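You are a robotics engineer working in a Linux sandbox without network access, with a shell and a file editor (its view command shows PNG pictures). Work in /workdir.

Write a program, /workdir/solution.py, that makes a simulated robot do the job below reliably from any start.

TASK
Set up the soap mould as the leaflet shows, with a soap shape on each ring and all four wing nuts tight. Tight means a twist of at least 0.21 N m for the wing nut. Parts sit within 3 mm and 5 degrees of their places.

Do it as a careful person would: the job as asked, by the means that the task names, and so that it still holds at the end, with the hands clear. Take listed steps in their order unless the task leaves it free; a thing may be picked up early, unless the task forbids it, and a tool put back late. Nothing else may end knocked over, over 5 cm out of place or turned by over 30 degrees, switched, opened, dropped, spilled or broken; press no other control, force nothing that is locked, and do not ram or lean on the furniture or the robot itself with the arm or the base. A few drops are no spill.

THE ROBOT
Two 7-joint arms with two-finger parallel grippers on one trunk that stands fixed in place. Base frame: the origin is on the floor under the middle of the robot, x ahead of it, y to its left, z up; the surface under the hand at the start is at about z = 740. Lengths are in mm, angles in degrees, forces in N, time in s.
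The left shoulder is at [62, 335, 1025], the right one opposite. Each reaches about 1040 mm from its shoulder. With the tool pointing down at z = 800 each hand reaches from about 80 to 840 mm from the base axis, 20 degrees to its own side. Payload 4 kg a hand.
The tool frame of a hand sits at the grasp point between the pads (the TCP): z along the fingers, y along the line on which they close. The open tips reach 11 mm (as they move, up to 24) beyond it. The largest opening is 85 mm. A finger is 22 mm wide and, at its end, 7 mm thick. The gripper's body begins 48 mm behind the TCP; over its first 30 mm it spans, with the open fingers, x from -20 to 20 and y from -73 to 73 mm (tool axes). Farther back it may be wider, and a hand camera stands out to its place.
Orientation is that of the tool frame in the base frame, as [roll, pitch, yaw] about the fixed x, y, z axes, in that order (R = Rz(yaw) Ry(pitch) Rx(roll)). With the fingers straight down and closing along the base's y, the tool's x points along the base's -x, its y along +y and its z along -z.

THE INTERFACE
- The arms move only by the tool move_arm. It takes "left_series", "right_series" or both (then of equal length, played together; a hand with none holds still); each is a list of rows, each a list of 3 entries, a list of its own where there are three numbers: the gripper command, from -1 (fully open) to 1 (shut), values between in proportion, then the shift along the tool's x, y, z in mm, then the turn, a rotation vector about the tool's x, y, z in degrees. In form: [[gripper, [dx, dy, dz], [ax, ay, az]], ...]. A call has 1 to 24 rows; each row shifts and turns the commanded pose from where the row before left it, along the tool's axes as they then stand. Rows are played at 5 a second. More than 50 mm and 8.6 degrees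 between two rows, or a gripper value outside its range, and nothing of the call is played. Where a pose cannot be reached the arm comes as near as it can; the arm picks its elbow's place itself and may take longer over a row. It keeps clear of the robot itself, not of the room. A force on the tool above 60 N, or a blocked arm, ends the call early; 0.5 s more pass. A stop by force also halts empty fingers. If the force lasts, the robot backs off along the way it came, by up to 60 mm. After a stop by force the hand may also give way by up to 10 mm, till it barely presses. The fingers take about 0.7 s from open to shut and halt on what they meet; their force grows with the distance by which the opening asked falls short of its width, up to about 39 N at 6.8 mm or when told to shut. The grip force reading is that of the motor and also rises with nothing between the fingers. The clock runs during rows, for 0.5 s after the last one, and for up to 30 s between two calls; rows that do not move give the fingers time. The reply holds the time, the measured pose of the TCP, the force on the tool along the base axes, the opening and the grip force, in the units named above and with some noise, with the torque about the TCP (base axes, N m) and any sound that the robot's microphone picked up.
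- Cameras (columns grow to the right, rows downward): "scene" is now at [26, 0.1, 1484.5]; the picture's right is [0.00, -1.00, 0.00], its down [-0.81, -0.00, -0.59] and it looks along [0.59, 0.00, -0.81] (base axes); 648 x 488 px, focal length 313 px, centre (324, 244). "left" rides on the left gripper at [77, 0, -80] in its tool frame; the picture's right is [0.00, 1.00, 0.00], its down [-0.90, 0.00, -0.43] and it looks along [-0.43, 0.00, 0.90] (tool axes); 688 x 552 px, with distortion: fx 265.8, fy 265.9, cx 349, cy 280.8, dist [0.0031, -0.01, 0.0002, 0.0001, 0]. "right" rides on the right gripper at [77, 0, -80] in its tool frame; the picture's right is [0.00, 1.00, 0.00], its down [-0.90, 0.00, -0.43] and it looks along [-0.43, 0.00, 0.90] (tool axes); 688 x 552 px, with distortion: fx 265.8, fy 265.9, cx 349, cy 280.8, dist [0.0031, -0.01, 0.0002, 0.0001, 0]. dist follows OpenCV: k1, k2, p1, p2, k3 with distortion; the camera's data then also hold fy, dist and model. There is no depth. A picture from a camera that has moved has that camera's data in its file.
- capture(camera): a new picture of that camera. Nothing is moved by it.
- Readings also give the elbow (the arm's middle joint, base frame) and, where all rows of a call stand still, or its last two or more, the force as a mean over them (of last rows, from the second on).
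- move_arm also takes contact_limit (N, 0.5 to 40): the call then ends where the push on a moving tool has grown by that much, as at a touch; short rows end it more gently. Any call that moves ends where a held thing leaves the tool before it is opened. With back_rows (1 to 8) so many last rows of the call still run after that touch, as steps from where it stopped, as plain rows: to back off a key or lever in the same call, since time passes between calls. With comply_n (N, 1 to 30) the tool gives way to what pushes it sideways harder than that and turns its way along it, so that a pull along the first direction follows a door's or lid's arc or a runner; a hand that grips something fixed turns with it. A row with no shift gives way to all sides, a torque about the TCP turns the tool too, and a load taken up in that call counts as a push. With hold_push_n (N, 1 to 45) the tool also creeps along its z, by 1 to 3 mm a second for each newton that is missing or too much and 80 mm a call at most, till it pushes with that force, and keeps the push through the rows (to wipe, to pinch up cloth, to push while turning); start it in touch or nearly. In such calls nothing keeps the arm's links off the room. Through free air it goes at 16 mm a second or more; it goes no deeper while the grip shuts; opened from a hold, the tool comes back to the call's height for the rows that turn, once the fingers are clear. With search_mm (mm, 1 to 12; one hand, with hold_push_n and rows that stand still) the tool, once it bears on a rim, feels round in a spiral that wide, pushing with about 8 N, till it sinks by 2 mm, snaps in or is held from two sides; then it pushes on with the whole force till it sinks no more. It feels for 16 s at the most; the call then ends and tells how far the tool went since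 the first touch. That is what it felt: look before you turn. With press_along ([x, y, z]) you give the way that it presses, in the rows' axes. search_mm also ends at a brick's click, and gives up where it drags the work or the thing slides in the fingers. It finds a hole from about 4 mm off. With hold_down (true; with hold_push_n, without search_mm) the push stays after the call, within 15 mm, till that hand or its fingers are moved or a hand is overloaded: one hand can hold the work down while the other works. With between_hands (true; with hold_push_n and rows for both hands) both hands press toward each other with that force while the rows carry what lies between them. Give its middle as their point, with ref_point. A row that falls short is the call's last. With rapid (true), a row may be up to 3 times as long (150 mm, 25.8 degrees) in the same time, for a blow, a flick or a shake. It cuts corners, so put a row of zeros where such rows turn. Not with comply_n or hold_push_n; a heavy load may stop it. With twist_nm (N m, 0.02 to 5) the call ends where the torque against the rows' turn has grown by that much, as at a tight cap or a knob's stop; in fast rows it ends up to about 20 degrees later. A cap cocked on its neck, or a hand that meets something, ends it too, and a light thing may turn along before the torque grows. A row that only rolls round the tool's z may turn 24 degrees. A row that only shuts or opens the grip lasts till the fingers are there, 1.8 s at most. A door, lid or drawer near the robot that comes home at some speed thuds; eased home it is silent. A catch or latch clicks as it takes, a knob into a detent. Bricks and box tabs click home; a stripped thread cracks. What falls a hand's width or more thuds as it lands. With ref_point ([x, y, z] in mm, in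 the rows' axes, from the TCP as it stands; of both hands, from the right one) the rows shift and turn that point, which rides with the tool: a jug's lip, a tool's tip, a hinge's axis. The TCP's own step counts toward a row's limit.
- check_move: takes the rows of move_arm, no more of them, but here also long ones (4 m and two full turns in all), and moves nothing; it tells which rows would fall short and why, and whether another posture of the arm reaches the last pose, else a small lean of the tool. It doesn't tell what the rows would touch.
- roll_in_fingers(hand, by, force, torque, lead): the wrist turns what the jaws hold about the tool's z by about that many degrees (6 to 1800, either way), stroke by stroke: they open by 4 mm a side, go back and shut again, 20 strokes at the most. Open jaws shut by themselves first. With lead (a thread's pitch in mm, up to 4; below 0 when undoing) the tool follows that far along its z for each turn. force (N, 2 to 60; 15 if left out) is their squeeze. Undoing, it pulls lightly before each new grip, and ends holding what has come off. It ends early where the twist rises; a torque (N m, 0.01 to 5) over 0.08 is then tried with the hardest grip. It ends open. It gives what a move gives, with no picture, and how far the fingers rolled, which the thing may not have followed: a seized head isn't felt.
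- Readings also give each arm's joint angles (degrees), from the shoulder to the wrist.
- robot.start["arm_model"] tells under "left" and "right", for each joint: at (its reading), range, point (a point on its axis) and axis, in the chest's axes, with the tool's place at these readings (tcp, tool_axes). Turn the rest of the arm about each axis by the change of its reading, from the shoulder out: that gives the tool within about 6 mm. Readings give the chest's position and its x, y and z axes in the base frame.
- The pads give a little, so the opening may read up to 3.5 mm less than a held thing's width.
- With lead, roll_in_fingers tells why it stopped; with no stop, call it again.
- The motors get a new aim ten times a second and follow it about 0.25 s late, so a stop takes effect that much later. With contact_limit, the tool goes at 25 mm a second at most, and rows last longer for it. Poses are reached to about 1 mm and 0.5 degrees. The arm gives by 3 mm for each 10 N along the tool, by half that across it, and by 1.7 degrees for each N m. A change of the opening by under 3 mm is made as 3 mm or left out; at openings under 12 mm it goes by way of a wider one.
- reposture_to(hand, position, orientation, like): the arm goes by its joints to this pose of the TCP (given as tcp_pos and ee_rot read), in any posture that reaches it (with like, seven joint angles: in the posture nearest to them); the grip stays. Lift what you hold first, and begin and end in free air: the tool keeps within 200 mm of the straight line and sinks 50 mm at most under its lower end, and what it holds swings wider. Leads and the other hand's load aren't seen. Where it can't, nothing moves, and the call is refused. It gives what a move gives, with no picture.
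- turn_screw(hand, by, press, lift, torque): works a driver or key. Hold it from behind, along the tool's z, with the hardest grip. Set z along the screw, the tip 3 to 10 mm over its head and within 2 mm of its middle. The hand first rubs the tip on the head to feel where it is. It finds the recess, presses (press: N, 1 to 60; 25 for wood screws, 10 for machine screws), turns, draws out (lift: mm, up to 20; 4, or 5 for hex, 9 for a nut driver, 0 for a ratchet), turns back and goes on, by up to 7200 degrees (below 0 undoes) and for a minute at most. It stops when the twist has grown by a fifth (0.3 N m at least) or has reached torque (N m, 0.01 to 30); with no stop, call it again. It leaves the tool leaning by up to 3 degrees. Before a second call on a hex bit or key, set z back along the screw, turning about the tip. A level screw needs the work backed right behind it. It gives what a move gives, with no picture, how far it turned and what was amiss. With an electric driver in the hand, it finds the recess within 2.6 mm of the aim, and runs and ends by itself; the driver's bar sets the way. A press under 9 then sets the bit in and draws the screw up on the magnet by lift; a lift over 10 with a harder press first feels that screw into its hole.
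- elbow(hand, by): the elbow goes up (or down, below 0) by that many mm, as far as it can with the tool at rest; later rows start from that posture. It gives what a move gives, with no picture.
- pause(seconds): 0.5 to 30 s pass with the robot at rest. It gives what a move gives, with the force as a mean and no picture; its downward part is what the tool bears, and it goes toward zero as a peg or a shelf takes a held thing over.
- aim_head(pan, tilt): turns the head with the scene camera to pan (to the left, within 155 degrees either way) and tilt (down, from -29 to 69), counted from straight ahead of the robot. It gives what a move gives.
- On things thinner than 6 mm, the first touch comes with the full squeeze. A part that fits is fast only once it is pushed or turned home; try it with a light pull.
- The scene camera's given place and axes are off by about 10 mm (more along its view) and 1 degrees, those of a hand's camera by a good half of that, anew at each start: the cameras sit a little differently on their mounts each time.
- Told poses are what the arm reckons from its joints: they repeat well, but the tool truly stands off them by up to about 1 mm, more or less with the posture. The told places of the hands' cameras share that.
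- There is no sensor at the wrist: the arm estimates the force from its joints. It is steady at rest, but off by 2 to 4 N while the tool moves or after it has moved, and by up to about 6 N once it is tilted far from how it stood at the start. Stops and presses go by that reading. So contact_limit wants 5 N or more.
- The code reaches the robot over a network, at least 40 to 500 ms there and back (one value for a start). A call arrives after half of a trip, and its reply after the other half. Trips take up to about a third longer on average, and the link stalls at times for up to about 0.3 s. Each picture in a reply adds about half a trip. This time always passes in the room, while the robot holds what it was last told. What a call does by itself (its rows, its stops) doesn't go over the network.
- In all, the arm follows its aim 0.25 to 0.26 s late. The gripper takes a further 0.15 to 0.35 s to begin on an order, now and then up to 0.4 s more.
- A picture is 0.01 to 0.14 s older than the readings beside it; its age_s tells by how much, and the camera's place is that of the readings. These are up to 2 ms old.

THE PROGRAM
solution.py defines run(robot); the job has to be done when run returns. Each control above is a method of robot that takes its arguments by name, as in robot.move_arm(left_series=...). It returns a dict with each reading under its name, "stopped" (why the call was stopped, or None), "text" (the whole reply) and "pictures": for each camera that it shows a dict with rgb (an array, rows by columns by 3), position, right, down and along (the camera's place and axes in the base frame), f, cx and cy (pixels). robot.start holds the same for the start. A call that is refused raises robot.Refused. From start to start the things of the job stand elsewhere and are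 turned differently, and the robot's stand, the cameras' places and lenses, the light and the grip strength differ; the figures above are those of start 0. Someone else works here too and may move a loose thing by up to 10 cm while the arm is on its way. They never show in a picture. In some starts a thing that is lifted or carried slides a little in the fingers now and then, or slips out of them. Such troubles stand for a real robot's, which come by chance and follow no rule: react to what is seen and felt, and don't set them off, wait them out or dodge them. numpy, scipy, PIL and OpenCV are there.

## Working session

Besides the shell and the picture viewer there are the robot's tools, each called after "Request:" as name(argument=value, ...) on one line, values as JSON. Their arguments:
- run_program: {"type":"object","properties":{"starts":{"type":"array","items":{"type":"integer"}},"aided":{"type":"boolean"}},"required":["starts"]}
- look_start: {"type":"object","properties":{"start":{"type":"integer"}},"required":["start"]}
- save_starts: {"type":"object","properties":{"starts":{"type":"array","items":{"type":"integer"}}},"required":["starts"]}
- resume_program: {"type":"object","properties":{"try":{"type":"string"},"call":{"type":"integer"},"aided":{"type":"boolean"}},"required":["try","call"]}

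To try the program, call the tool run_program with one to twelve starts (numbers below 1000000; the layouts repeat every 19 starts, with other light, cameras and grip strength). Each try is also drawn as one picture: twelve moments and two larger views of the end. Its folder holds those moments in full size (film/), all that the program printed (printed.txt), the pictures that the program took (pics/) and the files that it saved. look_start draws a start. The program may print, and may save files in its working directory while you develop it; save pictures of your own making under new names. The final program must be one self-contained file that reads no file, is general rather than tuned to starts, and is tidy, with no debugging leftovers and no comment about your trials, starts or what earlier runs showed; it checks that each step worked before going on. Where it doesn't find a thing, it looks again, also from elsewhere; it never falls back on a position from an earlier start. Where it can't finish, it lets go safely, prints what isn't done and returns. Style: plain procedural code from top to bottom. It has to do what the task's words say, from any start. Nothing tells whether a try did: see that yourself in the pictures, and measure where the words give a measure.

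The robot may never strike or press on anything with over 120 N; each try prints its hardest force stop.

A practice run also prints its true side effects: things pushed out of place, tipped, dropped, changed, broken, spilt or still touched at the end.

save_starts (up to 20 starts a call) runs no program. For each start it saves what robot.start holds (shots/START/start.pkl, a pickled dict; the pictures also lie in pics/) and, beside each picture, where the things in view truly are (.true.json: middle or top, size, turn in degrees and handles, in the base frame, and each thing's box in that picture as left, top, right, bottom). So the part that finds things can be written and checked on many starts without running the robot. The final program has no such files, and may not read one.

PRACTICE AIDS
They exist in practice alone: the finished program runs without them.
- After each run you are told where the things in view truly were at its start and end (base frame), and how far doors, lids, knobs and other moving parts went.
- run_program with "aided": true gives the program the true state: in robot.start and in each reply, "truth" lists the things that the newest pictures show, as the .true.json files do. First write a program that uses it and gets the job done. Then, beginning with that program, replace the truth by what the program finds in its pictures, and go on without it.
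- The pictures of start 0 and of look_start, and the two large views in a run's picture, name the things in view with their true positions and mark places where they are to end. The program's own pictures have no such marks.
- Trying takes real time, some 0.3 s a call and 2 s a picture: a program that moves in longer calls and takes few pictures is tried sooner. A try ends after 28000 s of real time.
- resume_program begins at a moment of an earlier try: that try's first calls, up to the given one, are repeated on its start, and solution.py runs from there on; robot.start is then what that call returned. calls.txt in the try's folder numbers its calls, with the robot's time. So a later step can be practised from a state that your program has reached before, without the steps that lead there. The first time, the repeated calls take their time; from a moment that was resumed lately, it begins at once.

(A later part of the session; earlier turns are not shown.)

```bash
    """Adds up to count more parts of this kind to what is known."""
    added = []
    for score, pose in sightings(kind, views, things, centre, span, count + 3):
        if len(added) < count and score > 0.12:
            support, body = measure(kind, pose, views, things)
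            print('   ', kind, round(score, 2), round(support, 2), body['pose'][:3, 3].round(1), round(yaw_of(body['pose']), 1))
            if support > 0.4 and all(apart(body['pose'], t['pose']) > 15 for t in all_of(kind)):
                things.append(body)
                added.append(body)
    return added


def survey(robot):
    views = {'left': look_over_table(robot, 'left')}
    base = find_base(views['left'])
    things.append(base)
    find_all('leaflet', views['left'], 1, (720, 50), (220, 300))
    views['left'] += calibrate(robot, 'left', base, views['left'])
    views['right'] = look_over_table(robot, 'right')
    views['right'] += calibrate(robot, 'right', base, views['right'])
    views = views['left'] + views['right']
    things[:] = [base]
    find_all('leaflet', views, 1, (720, 50), (220, 300))
    for kind, count in KIT.items():
        find_all(kind, views, count, *WHOLE_TABLE)
    return views


E
cat > dev/harness.py <<'E'


# ======== dev harness
import pickle as _pickle, time as _time, os as _os, traceback as _tb
class _Rec:
    def __init__(self, robot, replay=None, n=0):
        self.r=robot; self.Refused=robot.Refused; self.log=[]; self.old=[]
        self.start=robot.start
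        if replay:
            L=[]
            with open(replay,'rb') as f:
                try:
                    while True: L.append(_pickle.load(f))
                except EOFError: pass
            self.start=L[0]; self.old=L[1:n+1]
        self.f=open('log.pkl','wb'); _pickle.dump(self.start,self.f); self.n=0
    def __getattr__(self,name):
        def call(**kw):
            self.n+=1
            if self.old:
                m,k,rep=self.old.pop(0)
                assert m==name,(self.n,m,name)
                if not self.old: print('==== live after call',self.n)
            else:
                try: rep=getattr(self.r,name)(**kw)
                except self.Refused as e: rep=('refused',str(e))
            _pickle.dump((name,kw,rep),self.f); self.f.flush()
            if isinstance(rep,tuple): print('  #',self.n,name,'REFUSED',rep[1]); raise self.Refused(rep[1])
            if rep.get('stopped') or VERBOSE:
                h=kw.get('hand') or ('left' if 'left_series' in kw else 'right')
                if name!='capture' and not self.old: print('  #',self.n,name,h,{k:v for k,v in kw.items() if 'series' not in k and k not in('hand','like')},'t',rep['t'],rep[h+'_tcp_pos'],rep[h+'_ee_rot'],'w',rep[h+'_grip_width'],'F',rep[h+'_wrist_force'],'M',rep[h+'_wrist_torque'],rep['stopped'] or '',[l for l in rep['text'].split('\n') if ':' not in l[:32] or l.startswith(('sound','heard'))])
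            return rep
        return call
VERBOSE=False; REPLAY=None; NCALL=0
_run=run
def run(robot):
    _run(_Rec(robot,REPLAY,NCALL))
E
cat > src/z_run.py <<'E'
def run(robot):
    wake(robot)
    survey(robot)
    sheet = all_of('leaflet')[0]['pose']
    spot = apply(sheet, (22.6, -101.4, 43))
    for hand in ('right',):
        for az, d, up, lean in ((180, 110, 130, 0),(90, 40, 170, 0)):
            travel(robot, hand, with_camera_at(spot + apply(frame(yaw=yaw_of(sheet)), (-d, 0, up)), az + yaw_of(sheet), lean))
            look(robot, hand)
    for t in all_of('wing nut')[:2]:
        p = t['pose'][:3, 3]
        az = yaw_of(t['pose'])
        az = min((az + 90 * k for k in range(4)), key=lambda a: abs(wrap(a - 90)))
        travel(robot, 'left', tool_frame((p[0], p[1], TABLE + 75), az))
        look(robot, 'left')
E
cat > dev/build.sh <<'E'
#!/bin/bash
# build.sh [final | dev [extra python lines]]
cd /workdir
cat src/[a-z]_*.py > dev/main.py
if [ "$1" = final ]; then cp dev/main.py solution.py; else cat dev/main.py dev/harness.py > solution.py; echo "$2" >> solution.py; fi
python3 -c "import ast;ast.parse(open('solution.py').read())"
E
chmod +x dev/build.sh; dev/build.sh dev
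cat > dev/t9.py <<'E'
import sys,pickle,time; sys.path.insert(0,'dev')
from main import *
import main
class R:
    def __init__(s,k): s.start=pickle.load(open(f'shots/{k}/start.pkl','rb'))
    def reposture_to(s,**kw): print(kw); return s.start
    def capture(s,camera): return s.start
for k in (0,5,14):
    r=R(k);wake(r)
    vs=[look(r,h) for h in HANDS]
    t=time.time()
    try: things.append(find_base(vs));print(things[0]['pose'][:3,3],yaw_of(things[0]['pose']))
    except Trouble as e: print(e)
    find_all('leaflet', vs, 1, (720, 50), (220, 300))
    for kind,c in KIT.items(): find_all(kind,vs,c,*WHOLE_TABLE)
    print(time.time()-t)
for hand,sp in {'left': [(400, 580, 90, 5), (450, 330, 90, 5), (380, 130, 90, 0)],'right': [(380, -230, 90, -15), (450, -200, 90, 5), (450, 20, 90, 5)]}.items():
    for x,y,a,l in sp: print(hand,*[np.round(v) for v in posture(hand,with_camera_at((x,y,1110),a,l))])
E
python3 dev/t9.py
```

```text
{'hand': 'right', 'position': [370.0, -335.0, 1030.0], 'orientation': [180.0, 0.0, 89.99999999999999], 'like': [-2.7985969285335752, 1.946379049953053, -1.662297303928721, 107.71982395022995, 0.05394265897177558, 70.32535514717489, 91.08992511771675]}
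{'hand': 'left', 'position': [370.0, 395.0, 1030.0], 'orientation': [180.0, 0.0, 89.99999999999999], 'like': [10.759254439397079, 2.368662080575772, 23.9582302999179, 107.44317911085152, -1.0327090705433823, 70.40517868733271, -76.44205348956143]}
[540.89440433 -60.15965061 740.        ] 89.63944133179909
    leaflet 0.27 0.31 [505.6 285.4 740. ] 0.4
    leaflet 0.27 0.29 [640.5  98.4 740. ] 4.6
    leaflet 0.25 0.2 [742.8 236.7 740. ] -30.6
    leaflet 0.23 0.36 [857.  140.4 740. ] -21.4
    long wall 0.85 0.61 [389.1  36.4 740. ] -85.6
    long wall 0.81 0.78 [451.5 252.9 740. ] 86.6
    clamp bar 0.9 0.8 [506.3 247.8 740. ] 90.2
    clamp bar 0.88 0.85 [606.5 221.9 740. ] 90.0
    end wall 0.87 0.81 [ 474.3 -311.7  748. ] -85.0
    end wall 0.81 0.8 [ 514.9 -307.7  740. ] -85.0
    long divider 0.59 0.82 [ 440.4 -313.8  748. ] 95.0
    cross divider 0.42 0.35 [ 803.7 -159.   748. ] 13.9
    cross divider 0.41 0.84 [ 376.8 -320.5  748. ] 95.1
    cross divider 0.34 0.6 [538.1  73.4 748. ] -0.0
    heart 0.75 0.46 [ 485.  -478.5  740. ] 160.9
    flower 0.73 0.64 [ 581.7 -253.   740. ] 9.1
    flower 0.62 0.85 [ 787.9 -272.1  740. ] 12.2
    star 0.63 0.76 [ 794.4 -410.4  740. ] 19.2
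    star 0.6 0.6 [ 638.8 -433.1  740. ] 39.5
    wing nut 0.82 0.63 [370.8 243.8 740. ] 132.6
    wing nut 0.73 0.47 [491.2 473.3 740. ] 114.8
    wing nut 0.66 0.51 [670.  138.4 740. ] 163.6
    wing nut 0.64 0.3 [705.8 317.8 740. ] 72.0
    wing nut 0.51 0.55 [820.3 135.1 740. ] 9.8
9.929726362228394
{'hand': 'right', 'position': [370.0, -335.0, 1030.0], 'orientation': [180.0, 0.0, 89.99999999999999], 'like': [-2.7167219708849304, 1.9262474298874221, -1.591156922708997, 107.71881147409782, 0.0638938908491414, 70.34829664924787, 91.10689406315619]}
{'hand': 'left', 'position': [370.0, 395.0, 1030.0], 'orientation': [180.0, 0.0, 89.99999999999999], 'like': [10.806094173837943, 2.301560648854592, 23.995512716206218, 107.48245856634769, -1.0018667573818822, 70.42641214872528, -76.48845463537336]}
[386.41793222  60.90299441 740.        ] 178.4218148022689
    leaflet 0.23 0.36 [823.4 127.6 740. ] -2.0
    leaflet 0.17 0.23 [645.8 317.2 740. ] -5.4
    leaflet 0.16 0.2 [ 527.4 -153.1  740. ] 13.7
    leaflet 0.12 0.25 [517.5 355.8 740. ] -29.5
    long wall 0.49 0.95 [292.6 412.1 740. ] 84.2
    long wall 0.33 0.45 [ 399.  -189.1  740. ] -97.7
    clamp bar 0.91 0.61 [369.5 428.1 740. ] 90.9
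    clamp bar 0.85 0.72 [475.2 315.4 740. ] 60.3
    end wall 0.68 0.8 [ 359. -168.  740.] -97.8
    end wall 0.42 0.39 [887.6 530.  748. ] 53.3
    end wall 0.32 0.35 [372.3 -68.9 740. ] -97.6
    end wall 0.25 0.44 [712.8 189.  740. ] -117.2
    long divider 0.64 0.72 [ 325.4 -164.4  748. ] 82.4
    cross divider 0.69 0.9 [ 260.7 -155.   740. ] 82.3
    cross divider 0.68 0.82 [ 292.7 -158.8  740. ] 82.3
    heart 0.79 0.48 [212.9 -18.  740. ] -64.8
    heart 0.66 0.4 [ 647.3 -187.4  740. ] 128.2
    flower 0.77 0.59 [ 507.5 -113.6  740. ] 29.5
    flower 0.73 0.86 [ 554.3 -322.1  740. ] 32.6
    star 0.83 0.83 [ 436.5 -338.7  740. ] 36.4
    star 0.83 0.83 [ 476.5 -252.1  740. ] 58.7
    wing nut 0.78 0.52 [510.1 473.4 740. ] 103.1
    wing nut 0.71 0.53 [605.  376.2 740. ] 125.5
    wing nut 0.65 0.41 [587.8 587.3 740. ] 25.5
    wing nut 0.63 0.44 [654.  408.7 740. ] 108.5
10.481428861618042
{'hand': 'right', 'position': [370.0, -335.0, 1030.0], 'orientation': [180.0, 0.0, 89.99999999999999], 'like': [-2.7461458313494918, 1.9510454068574863, -1.5877796887638418, 107.7557329951494, 0.06248628454444406, 70.28985367588359, 91.11201422491251]}
{'hand': 'left', 'position': [370.0, 395.0, 1030.0], 'orientation': [180.0, 0.0, 89.99999999999999], 'like': [10.784749222047756, 2.3640168355803244, 23.988622010524733, 107.47202326133696, -1.0302918504639802, 70.36988321436357, -76.43434063253915]}
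[409.83483468 100.07713377 740.        ] 93.34567809280115
    leaflet 0.38 0.36 [844.3 197.7 740. ] 1.5
    leaflet 0.27 0.34 [719.1 249.2 740. ] 3.5
    leaflet 0.18 0.28 [510.7 273.9 740. ] 3.1
    leaflet 0.15 0.33 [ 921.6 -200.   740. ] -0.6
    long wall 0.78 0.87 [218.  429.9 740. ] -91.2
    long wall 0.55 0.61 [432.9 564.3 740. ] -23.5
    clamp bar 0.89 0.82 [485.4 360.5 740. ] 88.2
    clamp bar 0.84 0.88 [362.1 363.3 740. ] 84.1
    end wall 0.82 0.66 [ 367.6 -165.5  748. ] 97.7
    end wall 0.77 0.63 [ 327.3 -168.1  740. ] -82.4
    long divider 0.55 0.58 [ 289.4 -176.3  748. ] 97.2
    cross divider 0.58 0.8 [ 257.7 -180.1  748. ] 97.2
    cross divider 0.47 0.8 [ 223.2 -190.5  748. ] 97.3
    heart 0.83 0.63 [ 548.3 -220.1  740. ] 23.6
    heart 0.79 0.48 [239.1  11.2 740. ] -91.4
    flower 0.73 0.65 [ 637.  -127.9  740. ] 7.1
    flower 0.61 0.54 [581.4  69.  740. ] -0.2
    star 0.78 0.59 [ 466.2 -301.5  740. ] 24.4
    star 0.77 0.6 [ 543.9 -109.1  740. ] 2.6
    wing nut 0.76 0.55 [423.1 415.6 740. ] 102.0
    wing nut 0.75 0.57 [568.4 335.1 740. ] 96.9
    wing nut 0.7 0.53 [550.1 484.1 740. ] 67.8
    wing nut 0.64 0.45 [580.2 561.  740. ] 73.2
9.919706344604492
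left [ -7.  11.  21. 100.   1.  68. -63.] 45.0
left [ 37.  15.  30.  95.  -3.  72. -97.] 45.0
left [  67.   18.   37.   90.  -11.   75. -119.] 42.0
right [ 17.   4.   2. 103.  15.  77.  72.] 40.0
right [ 4. 13. -0. 96. -5. 71. 87.] 46.0
right [37. 22.  6. 83. -7. 72. 61.] 44.0
```

```bash
cd /workdir; ls -la . src dev runs; wc -l src/*.py; cat src/a_parts.py
```

```text
.:
total 72
drwxr-xr-x  8 agent agent  4096 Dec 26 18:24 .
drwxr-xr-x 22 root  root   4096 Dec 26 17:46 ..
drwxr-xr-x  2 agent agent  4096 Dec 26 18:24 dev
drwxr-xr-x  2 agent agent  4096 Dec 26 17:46 pics
drwxr-xr-x  8 agent agent  4096 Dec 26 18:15 runs
drwxr-xr-x 21 agent agent  4096 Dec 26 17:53 shots
-rw-r--r--  1 agent agent 39205 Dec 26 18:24 solution.py
drwxr-xr-x  2 agent agent  4096 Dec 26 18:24 src
drwxr-xr-x  3 agent agent  4096 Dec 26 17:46 start0

dev:
total 9668
drwxr-xr-x 2 agent agent    4096 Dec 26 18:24 .
drwxr-xr-x 8 agent agent    4096 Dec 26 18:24 ..
-rwxr-xr-x 1 agent agent     299 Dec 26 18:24 build.sh
-rw-r--r-- 1 agent agent    1774 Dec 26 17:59 cam0.py
-rw-r--r-- 1 agent agent    8227 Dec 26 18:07 dims.py
-rw-r--r-- 1 agent agent    8265 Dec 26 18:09 dims2.py
-rw-r--r-- 1 agent agent  680298 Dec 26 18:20 g.png
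-rw-r--r-- 1 agent agent 4205810 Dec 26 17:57 g2.png
-rw-r--r-- 1 agent agent     677 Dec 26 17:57 grid.py
-rw-r--r-- 1 agent agent    1810 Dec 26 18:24 harness.py
-rw-r--r-- 1 agent agent    1393 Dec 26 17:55 lib0.py
-rw-r--r-- 1 agent agent    2427 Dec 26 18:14 lib1.py
-rw-r--r-- 1 agent agent 2336633 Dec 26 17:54 m1.png
-rw-r--r-- 1 agent agent 2529210 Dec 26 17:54 m2.png
-rw-r--r-- 1 agent agent   37394 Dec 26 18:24 main.py
-rw-r--r-- 1 agent agent    1030 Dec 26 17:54 mont.py
-rw-r--r-- 1 agent agent     433 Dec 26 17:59 t1.py
-rw-r--r-- 1 agent agent     946 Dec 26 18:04 t2.py
-rw-r--r-- 1 agent agent    1247 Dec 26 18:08 t3.py
-rw-r--r-- 1 agent agent     678 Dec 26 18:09 t4.py
-rw-r--r-- 1 agent agent    1904 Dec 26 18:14 t5.py
-rw-r--r-- 1 agent agent     650 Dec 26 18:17 t6.py
-rw-r--r-- 1 agent agent    1460 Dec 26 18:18 t7.py
-rw-r--r-- 1 agent agent    1709 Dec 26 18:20 t8.py
-rw-r--r-- 1 agent agent     893 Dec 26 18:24 t9.py

runs:
total 32
drwxr-xr-x 8 agent agent 4096 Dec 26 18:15 .
drwxr-xr-x 8 agent agent 4096 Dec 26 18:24 ..
drwxr-xr-x 3 agent agent 4096 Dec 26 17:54 002_start1
drwxr-xr-x 4 agent agent 4096 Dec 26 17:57 003_start0
drwxr-xr-x 4 agent agent 4096 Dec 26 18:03 004_start0
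drwxr-xr-x 4 agent agent 4096 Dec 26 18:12 005_start11
drwxr-xr-x 4 agent agent 4096 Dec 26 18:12 005_start5
drwxr-xr-x 4 agent agent 4096 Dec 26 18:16 006_start0

src:
total 56
drwxr-xr-x 2 agent agent  4096 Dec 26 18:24 .
drwxr-xr-x 8 agent agent  4096 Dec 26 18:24 ..
-rw-r--r-- 1 agent agent  9266 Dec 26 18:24 a_parts.py
-rw-r--r-- 1 agent agent  7151 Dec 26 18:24 b_arms.py
-rw-r--r-- 1 agent agent 15441 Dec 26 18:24 c_see.py
-rw-r--r-- 1 agent agent  4866 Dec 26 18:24 d_survey.py
-rw-r--r-- 1 agent agent   670 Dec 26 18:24 z_run.py
  221 src/a_parts.py
  168 src/b_arms.py
  283 src/c_see.py
  114 src/d_survey.py
   15 src/z_run.py
  801 total
"""Sets up the soap mould as its leaflet shows.

The hand cameras are calibrated on the mould base. Each part is then found by its
colour and outline, measured by fitting its edges, gripped, measured again in the
hand, lined up over its place and felt home. Lengths are in mm, angles in degrees.
"""
import cv2
import numpy as np
from scipy.optimize import least_squares
from scipy.spatial.transform import Rotation

TABLE = 740.0       # height of the table top
FLOOR = 18.0        # heights from here on are over the underside of the mould base
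RIM = 58.0
STUD_TOP = 83.0
RACK = 8.0          # how far the rack holds its parts over the table
STUDS = [(x, y) for x in (-112, 112) for y in (-90, 90)]
HANDS = ('left', 'right')
SIDE = {'left': 1, 'right': -1}

arms = {}           # what is known of each arm and its camera
things = []         # what is known of the things on the table


class Trouble(Exception):
    """A step did not work."""


# ---------------------------------------------------------------- poses

def frame(position=(0, 0, 0), yaw=0.0, pitch=0.0):
    pose = np.eye(4)
    pose[:3, :3] = Rotation.from_euler('yz', [pitch, yaw], degrees=True).as_matrix()
    pose[:3, 3] = position
    return pose


def tool_frame(position, azimuth, lean=0.0):
    """Fingers down with the camera on the side of azimuth; a lean turns its view away from them."""
    return frame(position, azimuth, -lean) @ np.diag([1.0, -1, -1, 1])


def apply(pose, points):
    return np.asarray(points, float) @ pose[:3, :3].T + pose[:3, 3]


def inverse(pose):
    return np.linalg.inv(pose)


def shifted(pose, shift):
    return frame(shift) @ pose


def raised(pose, height):
    return shifted(pose, (0, 0, height))


def twisted(pose, twist):
    """The pose after a shift and a turn (radians) about its own origin, both in base axes."""
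    result = shifted(pose, twist[:3])
    result[:3, :3] = Rotation.from_rotvec(twist[3:]).as_matrix() @ pose[:3, :3]
    return result


def twist_between(start, end):
    turn = Rotation.from_matrix(end[:3, :3] @ start[:3, :3].T).as_rotvec()
    return np.r_[end[:3, 3] - start[:3, 3], turn]


def yaw_of(pose):
    return np.degrees(np.arctan2(pose[1, 0], pose[0, 0]))


def wrap(angle, period=360.0):
    return (angle + period / 2) % period - period / 2


def apart(a, b):
    return np.linalg.norm(a[:2, 3] - b[:2, 3])


# ---------------------------------------------------------------- the parts
# A part's frame has its origin under its middle, x along its length and z up.

def rectangle(x, y):
    return np.array([(-x, -y), (x, -y), (x, y), (-x, y)], float)


def arc(x, y, radius, start=0, end=360, count=20):
    angles = np.radians(np.linspace(start, end, count, endpoint=end - start < 360))
    return np.c_[x + radius * np.cos(angles), y + radius * np.sin(angles)]


def turned_copies(points, count):
    spatial = np.c_[points, np.zeros(len(points))]
    return np.vstack([apply(frame(yaw=360 * k / count), spatial)[:, :2] for k in range(count)])


def loop(outline, z, weight=1.0):
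    """Edges round an outline, as rows of start, end and weight."""
    points = np.c_[outline, np.full(len(outline), z)]
    return np.c_[points, np.roll(points, -1, 0), np.full(len(points), weight)]


def prism(outline, low, high, low_weight=0.3):
    count = len(outline)
    uprights = np.c_[outline, np.full(count, low), outline, np.full(count, high), np.full(count, 0.6)]
    return np.vstack([loop(outline, high), loop(outline, low, low_weight), uprights])


def plate(profile, half_thickness):
    """Edges of an upright plate with this side view."""
    edges = prism(np.array(profile, float), -half_thickness, half_thickness)[:, [0, 2, 1, 3, 5, 4, 6]]
    edges[:, 6] = np.where(np.maximum(edges[:, 2], edges[:, 5]) > 0, 1.0, 0.3)
    return edges


def part(top, height, colour, period, edges, solids, posts=()):
    """top: outline seen from above; period: the turn after which it looks the same;
    solids: boxes that hide what lies behind them; posts: upright cylinders."""
    return dict(top=top, height=height, colour=colour, period=period, edges=edges,
                solids=np.array(solids, float), posts=posts)


def wall(half_length, half_width, grooves, holes):
    outline = [(-half_length, -half_width), (half_length, -half_width), (half_length, half_width)]
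    solids, last = [(-half_length, -half_width, 0, half_length, half_width - 5, 40)], half_length
    for middle, half in grooves:
        outline += [(middle + half, half_width), (middle + half, half_width - 5),
                    (middle - half, half_width - 5), (middle - half, half_width)]
        solids.append((middle + half, 0, 0, last, half_width, 40))
        last = middle - half
    outline.append((-half_length, half_width))
    solids.append((-half_length, 0, 0, last, half_width, 40))
    edges = np.vstack([prism(np.array(outline, float), 0, 40)] + [loop(arc(x, 0, 3.5), 40) for x in holes])
    return part(rectangle(half_length, half_width), 40, 'pine', 360, edges, solids)


def soap(outline, colour, period):
    middles = (outline + np.roll(outline, -1, 0)) / 2
    core = [(min(x, 0), min(y, 0), 0, max(x, 0), max(y, 0), 24) for x, y in middles[::3] * 0.9]
    edges = np.vstack([loop(outline, 24), loop(outline, 0, 0.3)])
    return part(outline, 24, colour, period, edges, core + [(-6, -6, 0, 6, 6, 24)])


WING = [(6, 2), (14, 7), (16.5, 12), (15, 16), (12, 17), (6, 8)]
LEAN = np.radians(30)
SHEET = [(v * np.sin(LEAN), u, 4 + v * np.cos(LEAN)) for u, v in ((-210, 0), (210, 0), (210, 297), (-210, 297))]
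PARTS = {
    'base': part(rectangle(132, 106), FLOOR, 'busy', 180,
                 np.vstack([loop(rectangle(90, 79), FLOOR + 0.3), loop(rectangle(131.4, 105.4), FLOOR - 0.5, 0.7)]),
                 [(-131, -105, 0, 131, 105, FLOOR - 1)], [(x, y, 3, FLOOR + 3, STUD_TOP - 2) for x, y in STUDS]),
    'leaflet': part(rectangle(40, 210) + (40, 0), 4, 'white', 360,
                    np.c_[SHEET, np.roll(SHEET, -1, 0), np.ones(4)],
                    [(k * 15 + 15, -210, 0, 170, 210, k * 26 + 26) for k in range(10)]),
    'long wall': wall(127, 10, [(97, 6.5), (31, 2.5), (-31, 2.5), (-97, 6.5)], (-112, 112)),
    'end wall': wall(84, 6, [(0, 2.5)], ()),
    'long divider': part(rectangle(95, 2), 40, 'blue', 180,
                         plate([(-95, 0), (95, 0), (95, 40), (33.5, 40), (33.5, 19.5), (28.5, 19.5), (28.5, 40),
                                (-28.5, 40), (-28.5, 19.5), (-33.5, 19.5), (-33.5, 40), (-95, 40)], 2),
                         [(-95, -2, 0, 95, 2, 19.5), (-95, -2, 0, -33.5, 2, 40), (33.5, -2, 0, 95, 2, 40),
                          (-28.5, -2, 0, 28.5, 2, 40)]),
    'cross divider': part(rectangle(84, 2), 40, 'white', 180,
                          plate([(-84, 0), (-2.5, 0), (-2.5, 20.5), (2.5, 20.5), (2.5, 0), (84, 0), (84, 40),
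                                 (-84, 40)], 2), [(-84, -2, 0, 84, 2, 40)]),
    'clamp bar': part(rectangle(101, 16), 12, 'brown', 180,
                      np.vstack([prism(rectangle(100.9, 15.9), 0, 12), loop(arc(-90, 0, 3.75), 12),
                                 loop(arc(90, 0, 3.75), 12)]), [(-100.9, -15.9, 0, 100.9, 15.9, 12)]),
    'heart': soap(np.vstack([[(0, -15.5)], arc(8, 6.5, 9, -42, 150, 12), arc(-8, 6.5, 9, 30, 222, 12)]), 'red', 360),
    'star': soap(turned_copies(np.vstack([arc(0, 14.9, 2.1, 20, 160, 4), [(-5.5, 7.5)]]), 5), 'yellow', 72),
    'flower': soap(turned_copies(arc(0, 10.3, 6.2, 4, 176, 7)[:-1], 6), 'purple', 60),
    'wing nut': part(np.array([(-16, -2), (-6, -3), (-4, -7), (4, -7), (6, -3), (16, -2), (16, 2), (6, 3), (4, 7),
                               (-4, 7), (-6, 3), (-16, 2)], float), 8, 'brass', 180,
                     np.vstack([loop(arc(0, 0, 7), 8), loop(arc(0, 0, 3), 8), plate(WING, 1.5),
                                plate(np.array(WING) * (-1, 1), 1.5)]),
                     [(-5, -5, 0, 5, 5, 8), (7, -1.5, 6, 14, 1.5, 12), (-14, -1.5, 6, -7, 1.5, 12)],
                     [(0, 0, 7, 1, 7)]),
}
SOAPS = ('heart', 'star', 'flower')


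def finger_tip(opening):
    """How far the tips reach beyond the TCP."""
    return 24.3 - 57.15 * (1 - np.sqrt(1 - ((opening / 2 - 5) / 57.15) ** 2))


def hand_boxes(opening):
    """The gripper as boxes in the tool frame."""
    tip, inner = finger_tip(opening), opening / 2
    finger = [(-11, inner, tip - 38, 11, inner + 7.5, tip), (-8, inner, tip - 38, 8, inner + 14, tip - 15),
              (-18, inner / 2 + 10, -60, 18, inner + 22, tip - 40), (-12, inner, -75, 12, inner / 2 + 52, tip - 44)]
    mirrored = [(x0, -y1, z0, x1, -y0, z1) for x0, y0, z0, x1, y1, z1 in finger]
    return np.array(finger + mirrored + [(-24, -40, -75, 24, 40, -48)])


def corners(box):
    return np.array([(box[i], box[j], box[k]) for i in (0, 3) for j in (1, 4) for k in (2, 5)], float)


def thing(kind, pose):
    return dict(kind=kind, pose=pose, placed=False)


def all_of(*kinds):
    return [t for t in things if t['kind'] in kinds]


def loose(kind):
    return [t for t in all_of(kind) if not t['placed']]


def mould():
    """The base and all that is set on it."""
    return all_of('base') + [t for t in things if t['placed']]


def others(*left_out):
    return [t for t in things if not any(t is gone for gone in left_out)]
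```

```bash
cd /workdir; cat src/b_arms.py
```

```text
# ---------------------------------------------------------------- the arms

ELBOW_BIAS = {'left': 5.0, 'right': 20.0}   # keeps the right elbow in, off the room's wall
CARRY = TABLE + 150                         # height of the TCP on its ways
STILL = [0.0, 0.0, 0.0]


def note(reply):
    for hand in HANDS:
        pose = frame(reply[hand + '_tcp_pos'])
        pose[:3, :3] = Rotation.from_euler('xyz', reply[hand + '_ee_rot'], degrees=True).as_matrix()
        arms[hand].update(tool=pose, joints=np.array(reply[hand + '_joint angles']),
                          width=reply[hand + '_grip_width'], force=np.array(reply[hand + '_wrist_force']),
                          torque=np.array(reply[hand + '_wrist_torque']))
    return reply


def forward(hand, joints):
    """The tool's pose, and each joint's axis and a point on it."""
    model, pose, axes, points = arms[hand]['model'], arms[hand]['chest'], [], []
    given = np.array(model['axis']) / np.linalg.norm(model['axis'], axis=1)[:, None]
    turns = Rotation.from_rotvec(given * np.radians(joints - model['at'])[:, None]).as_matrix()
    for axis, point, turn in zip(given, np.array(model['point']), turns):
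        axes.append(pose[:3, :3] @ axis)
        points.append(apply(pose, point))
        step = np.eye(4)
        step[:3, :3], step[:3, 3] = turn, point - turn @ point
        pose = pose @ step
    tool = np.eye(4)
    tool[:3, :3], tool[:3, 3] = np.array(model['tool_axes']).T, model['tcp']
    return pose @ tool, np.array(axes), np.array(points)


def bearing(hand, pose):
    """The direction from the shoulder to the wrist."""
    offset = apply(pose, (0, 0, -310)) - arms[hand]['shoulder']
    return np.degrees(np.arctan2(offset[1], offset[0]))


def wrist_turn(hand, pose):
    """How far the camera is turned from pointing away from the shoulder, in the last joint's sense."""
    return -SIDE[hand] * wrap(yaw_of(pose) - bearing(hand, pose))


def present_turn(hand):
    last = arms[hand]['joints'][6]
    return last + wrap(wrist_turn(hand, arms[hand]['tool']) - last)


def posture(hand, pose):
    """Joint angles with the elbow up, and how near they come to a limit (below 0: out of reach)."""
    turn = wrist_turn(hand, pose)
    joints = np.array([-SIDE[hand] * bearing(hand, pose), 35, ELBOW_BIAS[hand] - 0.24 * turn, 85, 0, 60, turn])
    for _ in range(25):
        tool, axes, points = forward(hand, joints)
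        error = twist_between(tool, pose) * (1, 1, 1, 300, 300, 300)
        if np.linalg.norm(error) < 0.5:
            break
        jacobian = np.vstack([np.cross(axes, tool[:3, 3] - points).T, 300 * axes.T])
        jacobian[:, 2] = 0
        step = np.linalg.solve(jacobian.T @ jacobian + 25 * np.eye(7), jacobian.T @ error)
        joints = joints + np.degrees(np.clip(step, -0.4, 0.4))
    limits = np.array(arms[hand]['model']['range'])
    margin = np.minimum(joints - limits[:, 0], limits[:, 1] - joints).min()
    return joints, margin - np.linalg.norm(error)


def grip_for(opening):
    return float(np.clip(1 - 2 * opening / 85, -1, 1))


def steps_to(start, end, turn=None, length=45.0, angle=8.0):
    """Poses on the straight way, turning about the vertical by turn if it is given."""
    turn = wrap(yaw_of(end) - yaw_of(start)) if turn is None else turn
    rest = Rotation.from_matrix((frame(yaw=turn) @ start)[:3, :3].T @ end[:3, :3]).as_rotvec()
    shift = end[:3, 3] - start[:3, 3]
    count = int(max(1, np.ceil(np.linalg.norm(shift) / length),
                    np.ceil((abs(turn) + np.degrees(np.linalg.norm(rest))) / angle)))
    poses = []
    for share in np.arange(1, count + 1) / count:
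        pose = frame(start[:3, 3] + share * shift, share * turn)
        pose[:3, :3] = pose[:3, :3] @ start[:3, :3] @ Rotation.from_rotvec(share * rest).as_matrix()
        poses.append(pose)
    return poses


def play(robot, hand, rows, **options):
    for first in range(0, len(rows), 24):
        reply = note(robot.move_arm(**{hand + '_series': rows[first:first + 24]}, **options))
        if reply['stopped']:
            break
    return reply


def follow(robot, hand, poses, **options):
    rows, last = [], arms[hand]['tool']
    for pose in poses:
        step = inverse(last) @ pose
        turn = Rotation.from_matrix(step[:3, :3]).as_rotvec(degrees=True)
        rows.append([arms[hand]['grip'], step[:3, 3].tolist(), turn.tolist()])
        last = pose
    return play(robot, hand, rows, **options)


def move(robot, hand, goal, length=45.0, **options):
    return follow(robot, hand, steps_to(arms[hand]['tool'], goal, length=length), **options)


def set_grip(robot, hand, opening):
    arms[hand]['grip'] = grip_for(opening)
    return play(robot, hand, [[arms[hand]['grip'], STILL, STILL]])


def way_to(hand, goal):
    """Up, back from the leaflet, across with the wrist turning the way it can, forward and down."""
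    start = arms[hand]['tool']
    turn = (bearing(hand, goal) - SIDE[hand] * wrist_turn(hand, goal)
            - bearing(hand, start) + SIDE[hand] * present_turn(hand))
    front = min([t['pose'][0, 3] - 90 for t in all_of('leaflet')], default=np.inf)
    if apart(start, goal) < 60 and abs(turn) < 30:
        front = np.inf
    high = [raised(pose, max(0, CARRY - pose[2, 3])) for pose in (start, goal)]
    back = [shifted(pose, (min(0, front - pose[0, 3]), 0, 0)) for pose in high]
    across = steps_to(back[0], back[1], turn, length=40)
    shoulder = arms[hand]['shoulder'][:2]
    near = min([290] + [np.linalg.norm(pose[:2, 3] - shoulder) for pose in back])
    for pose in across:
        offset = pose[:2, 3] - shoulder
        pose[:2, 3] = shoulder + offset * max(1, near / np.linalg.norm(offset))
    poses = []
    for leg in (steps_to(start, high[0]), steps_to(high[0], back[0]), across, steps_to(back[1], high[1]),
                steps_to(high[1], goal)):
        last = poses[-1] if poses else start
        if len(leg) > 1 or not np.allclose(leg[0], last, atol=1e-3):
            poses += ([last] if poses else []) + leg
    return poses or [goal]


def travel(robot, hand, goal):
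    """Goes to a pose through free air, with the other hand out of the way."""
    other = HANDS[hand == 'left']
    if not arms[other]['parked']:
        park(robot, other)
    arms[hand]['parked'] = False
    for _ in range(3):
        reply = follow(robot, hand, way_to(hand, goal))
        miss = twist_between(arms[hand]['tool'], goal)
        if reply['stopped'] or np.linalg.norm(miss * (1, 1, 1, 150, 150, 150)) < 12:
            return reply
    raise Trouble('the %s hand cannot get to %s' % (hand, goal[:3, 3].round()))


def rest_pose(hand):
    return tool_frame((370, SIDE[hand] * 335 + 60 * (hand == 'left'), 1030), 90)


def straighten(robot, hand, pose):
    """Takes the planned posture at this pose."""
    angles = Rotation.from_matrix(pose[:3, :3]).as_euler('xyz', degrees=True)
    note(robot.reposture_to(hand=hand, position=pose[:3, 3].tolist(), orientation=angles.tolist(),
                            like=posture(hand, pose)[0].tolist()))


def park(robot, hand):
    follow(robot, hand, way_to(hand, rest_pose(hand)))
    arms[hand]['parked'] = True
```

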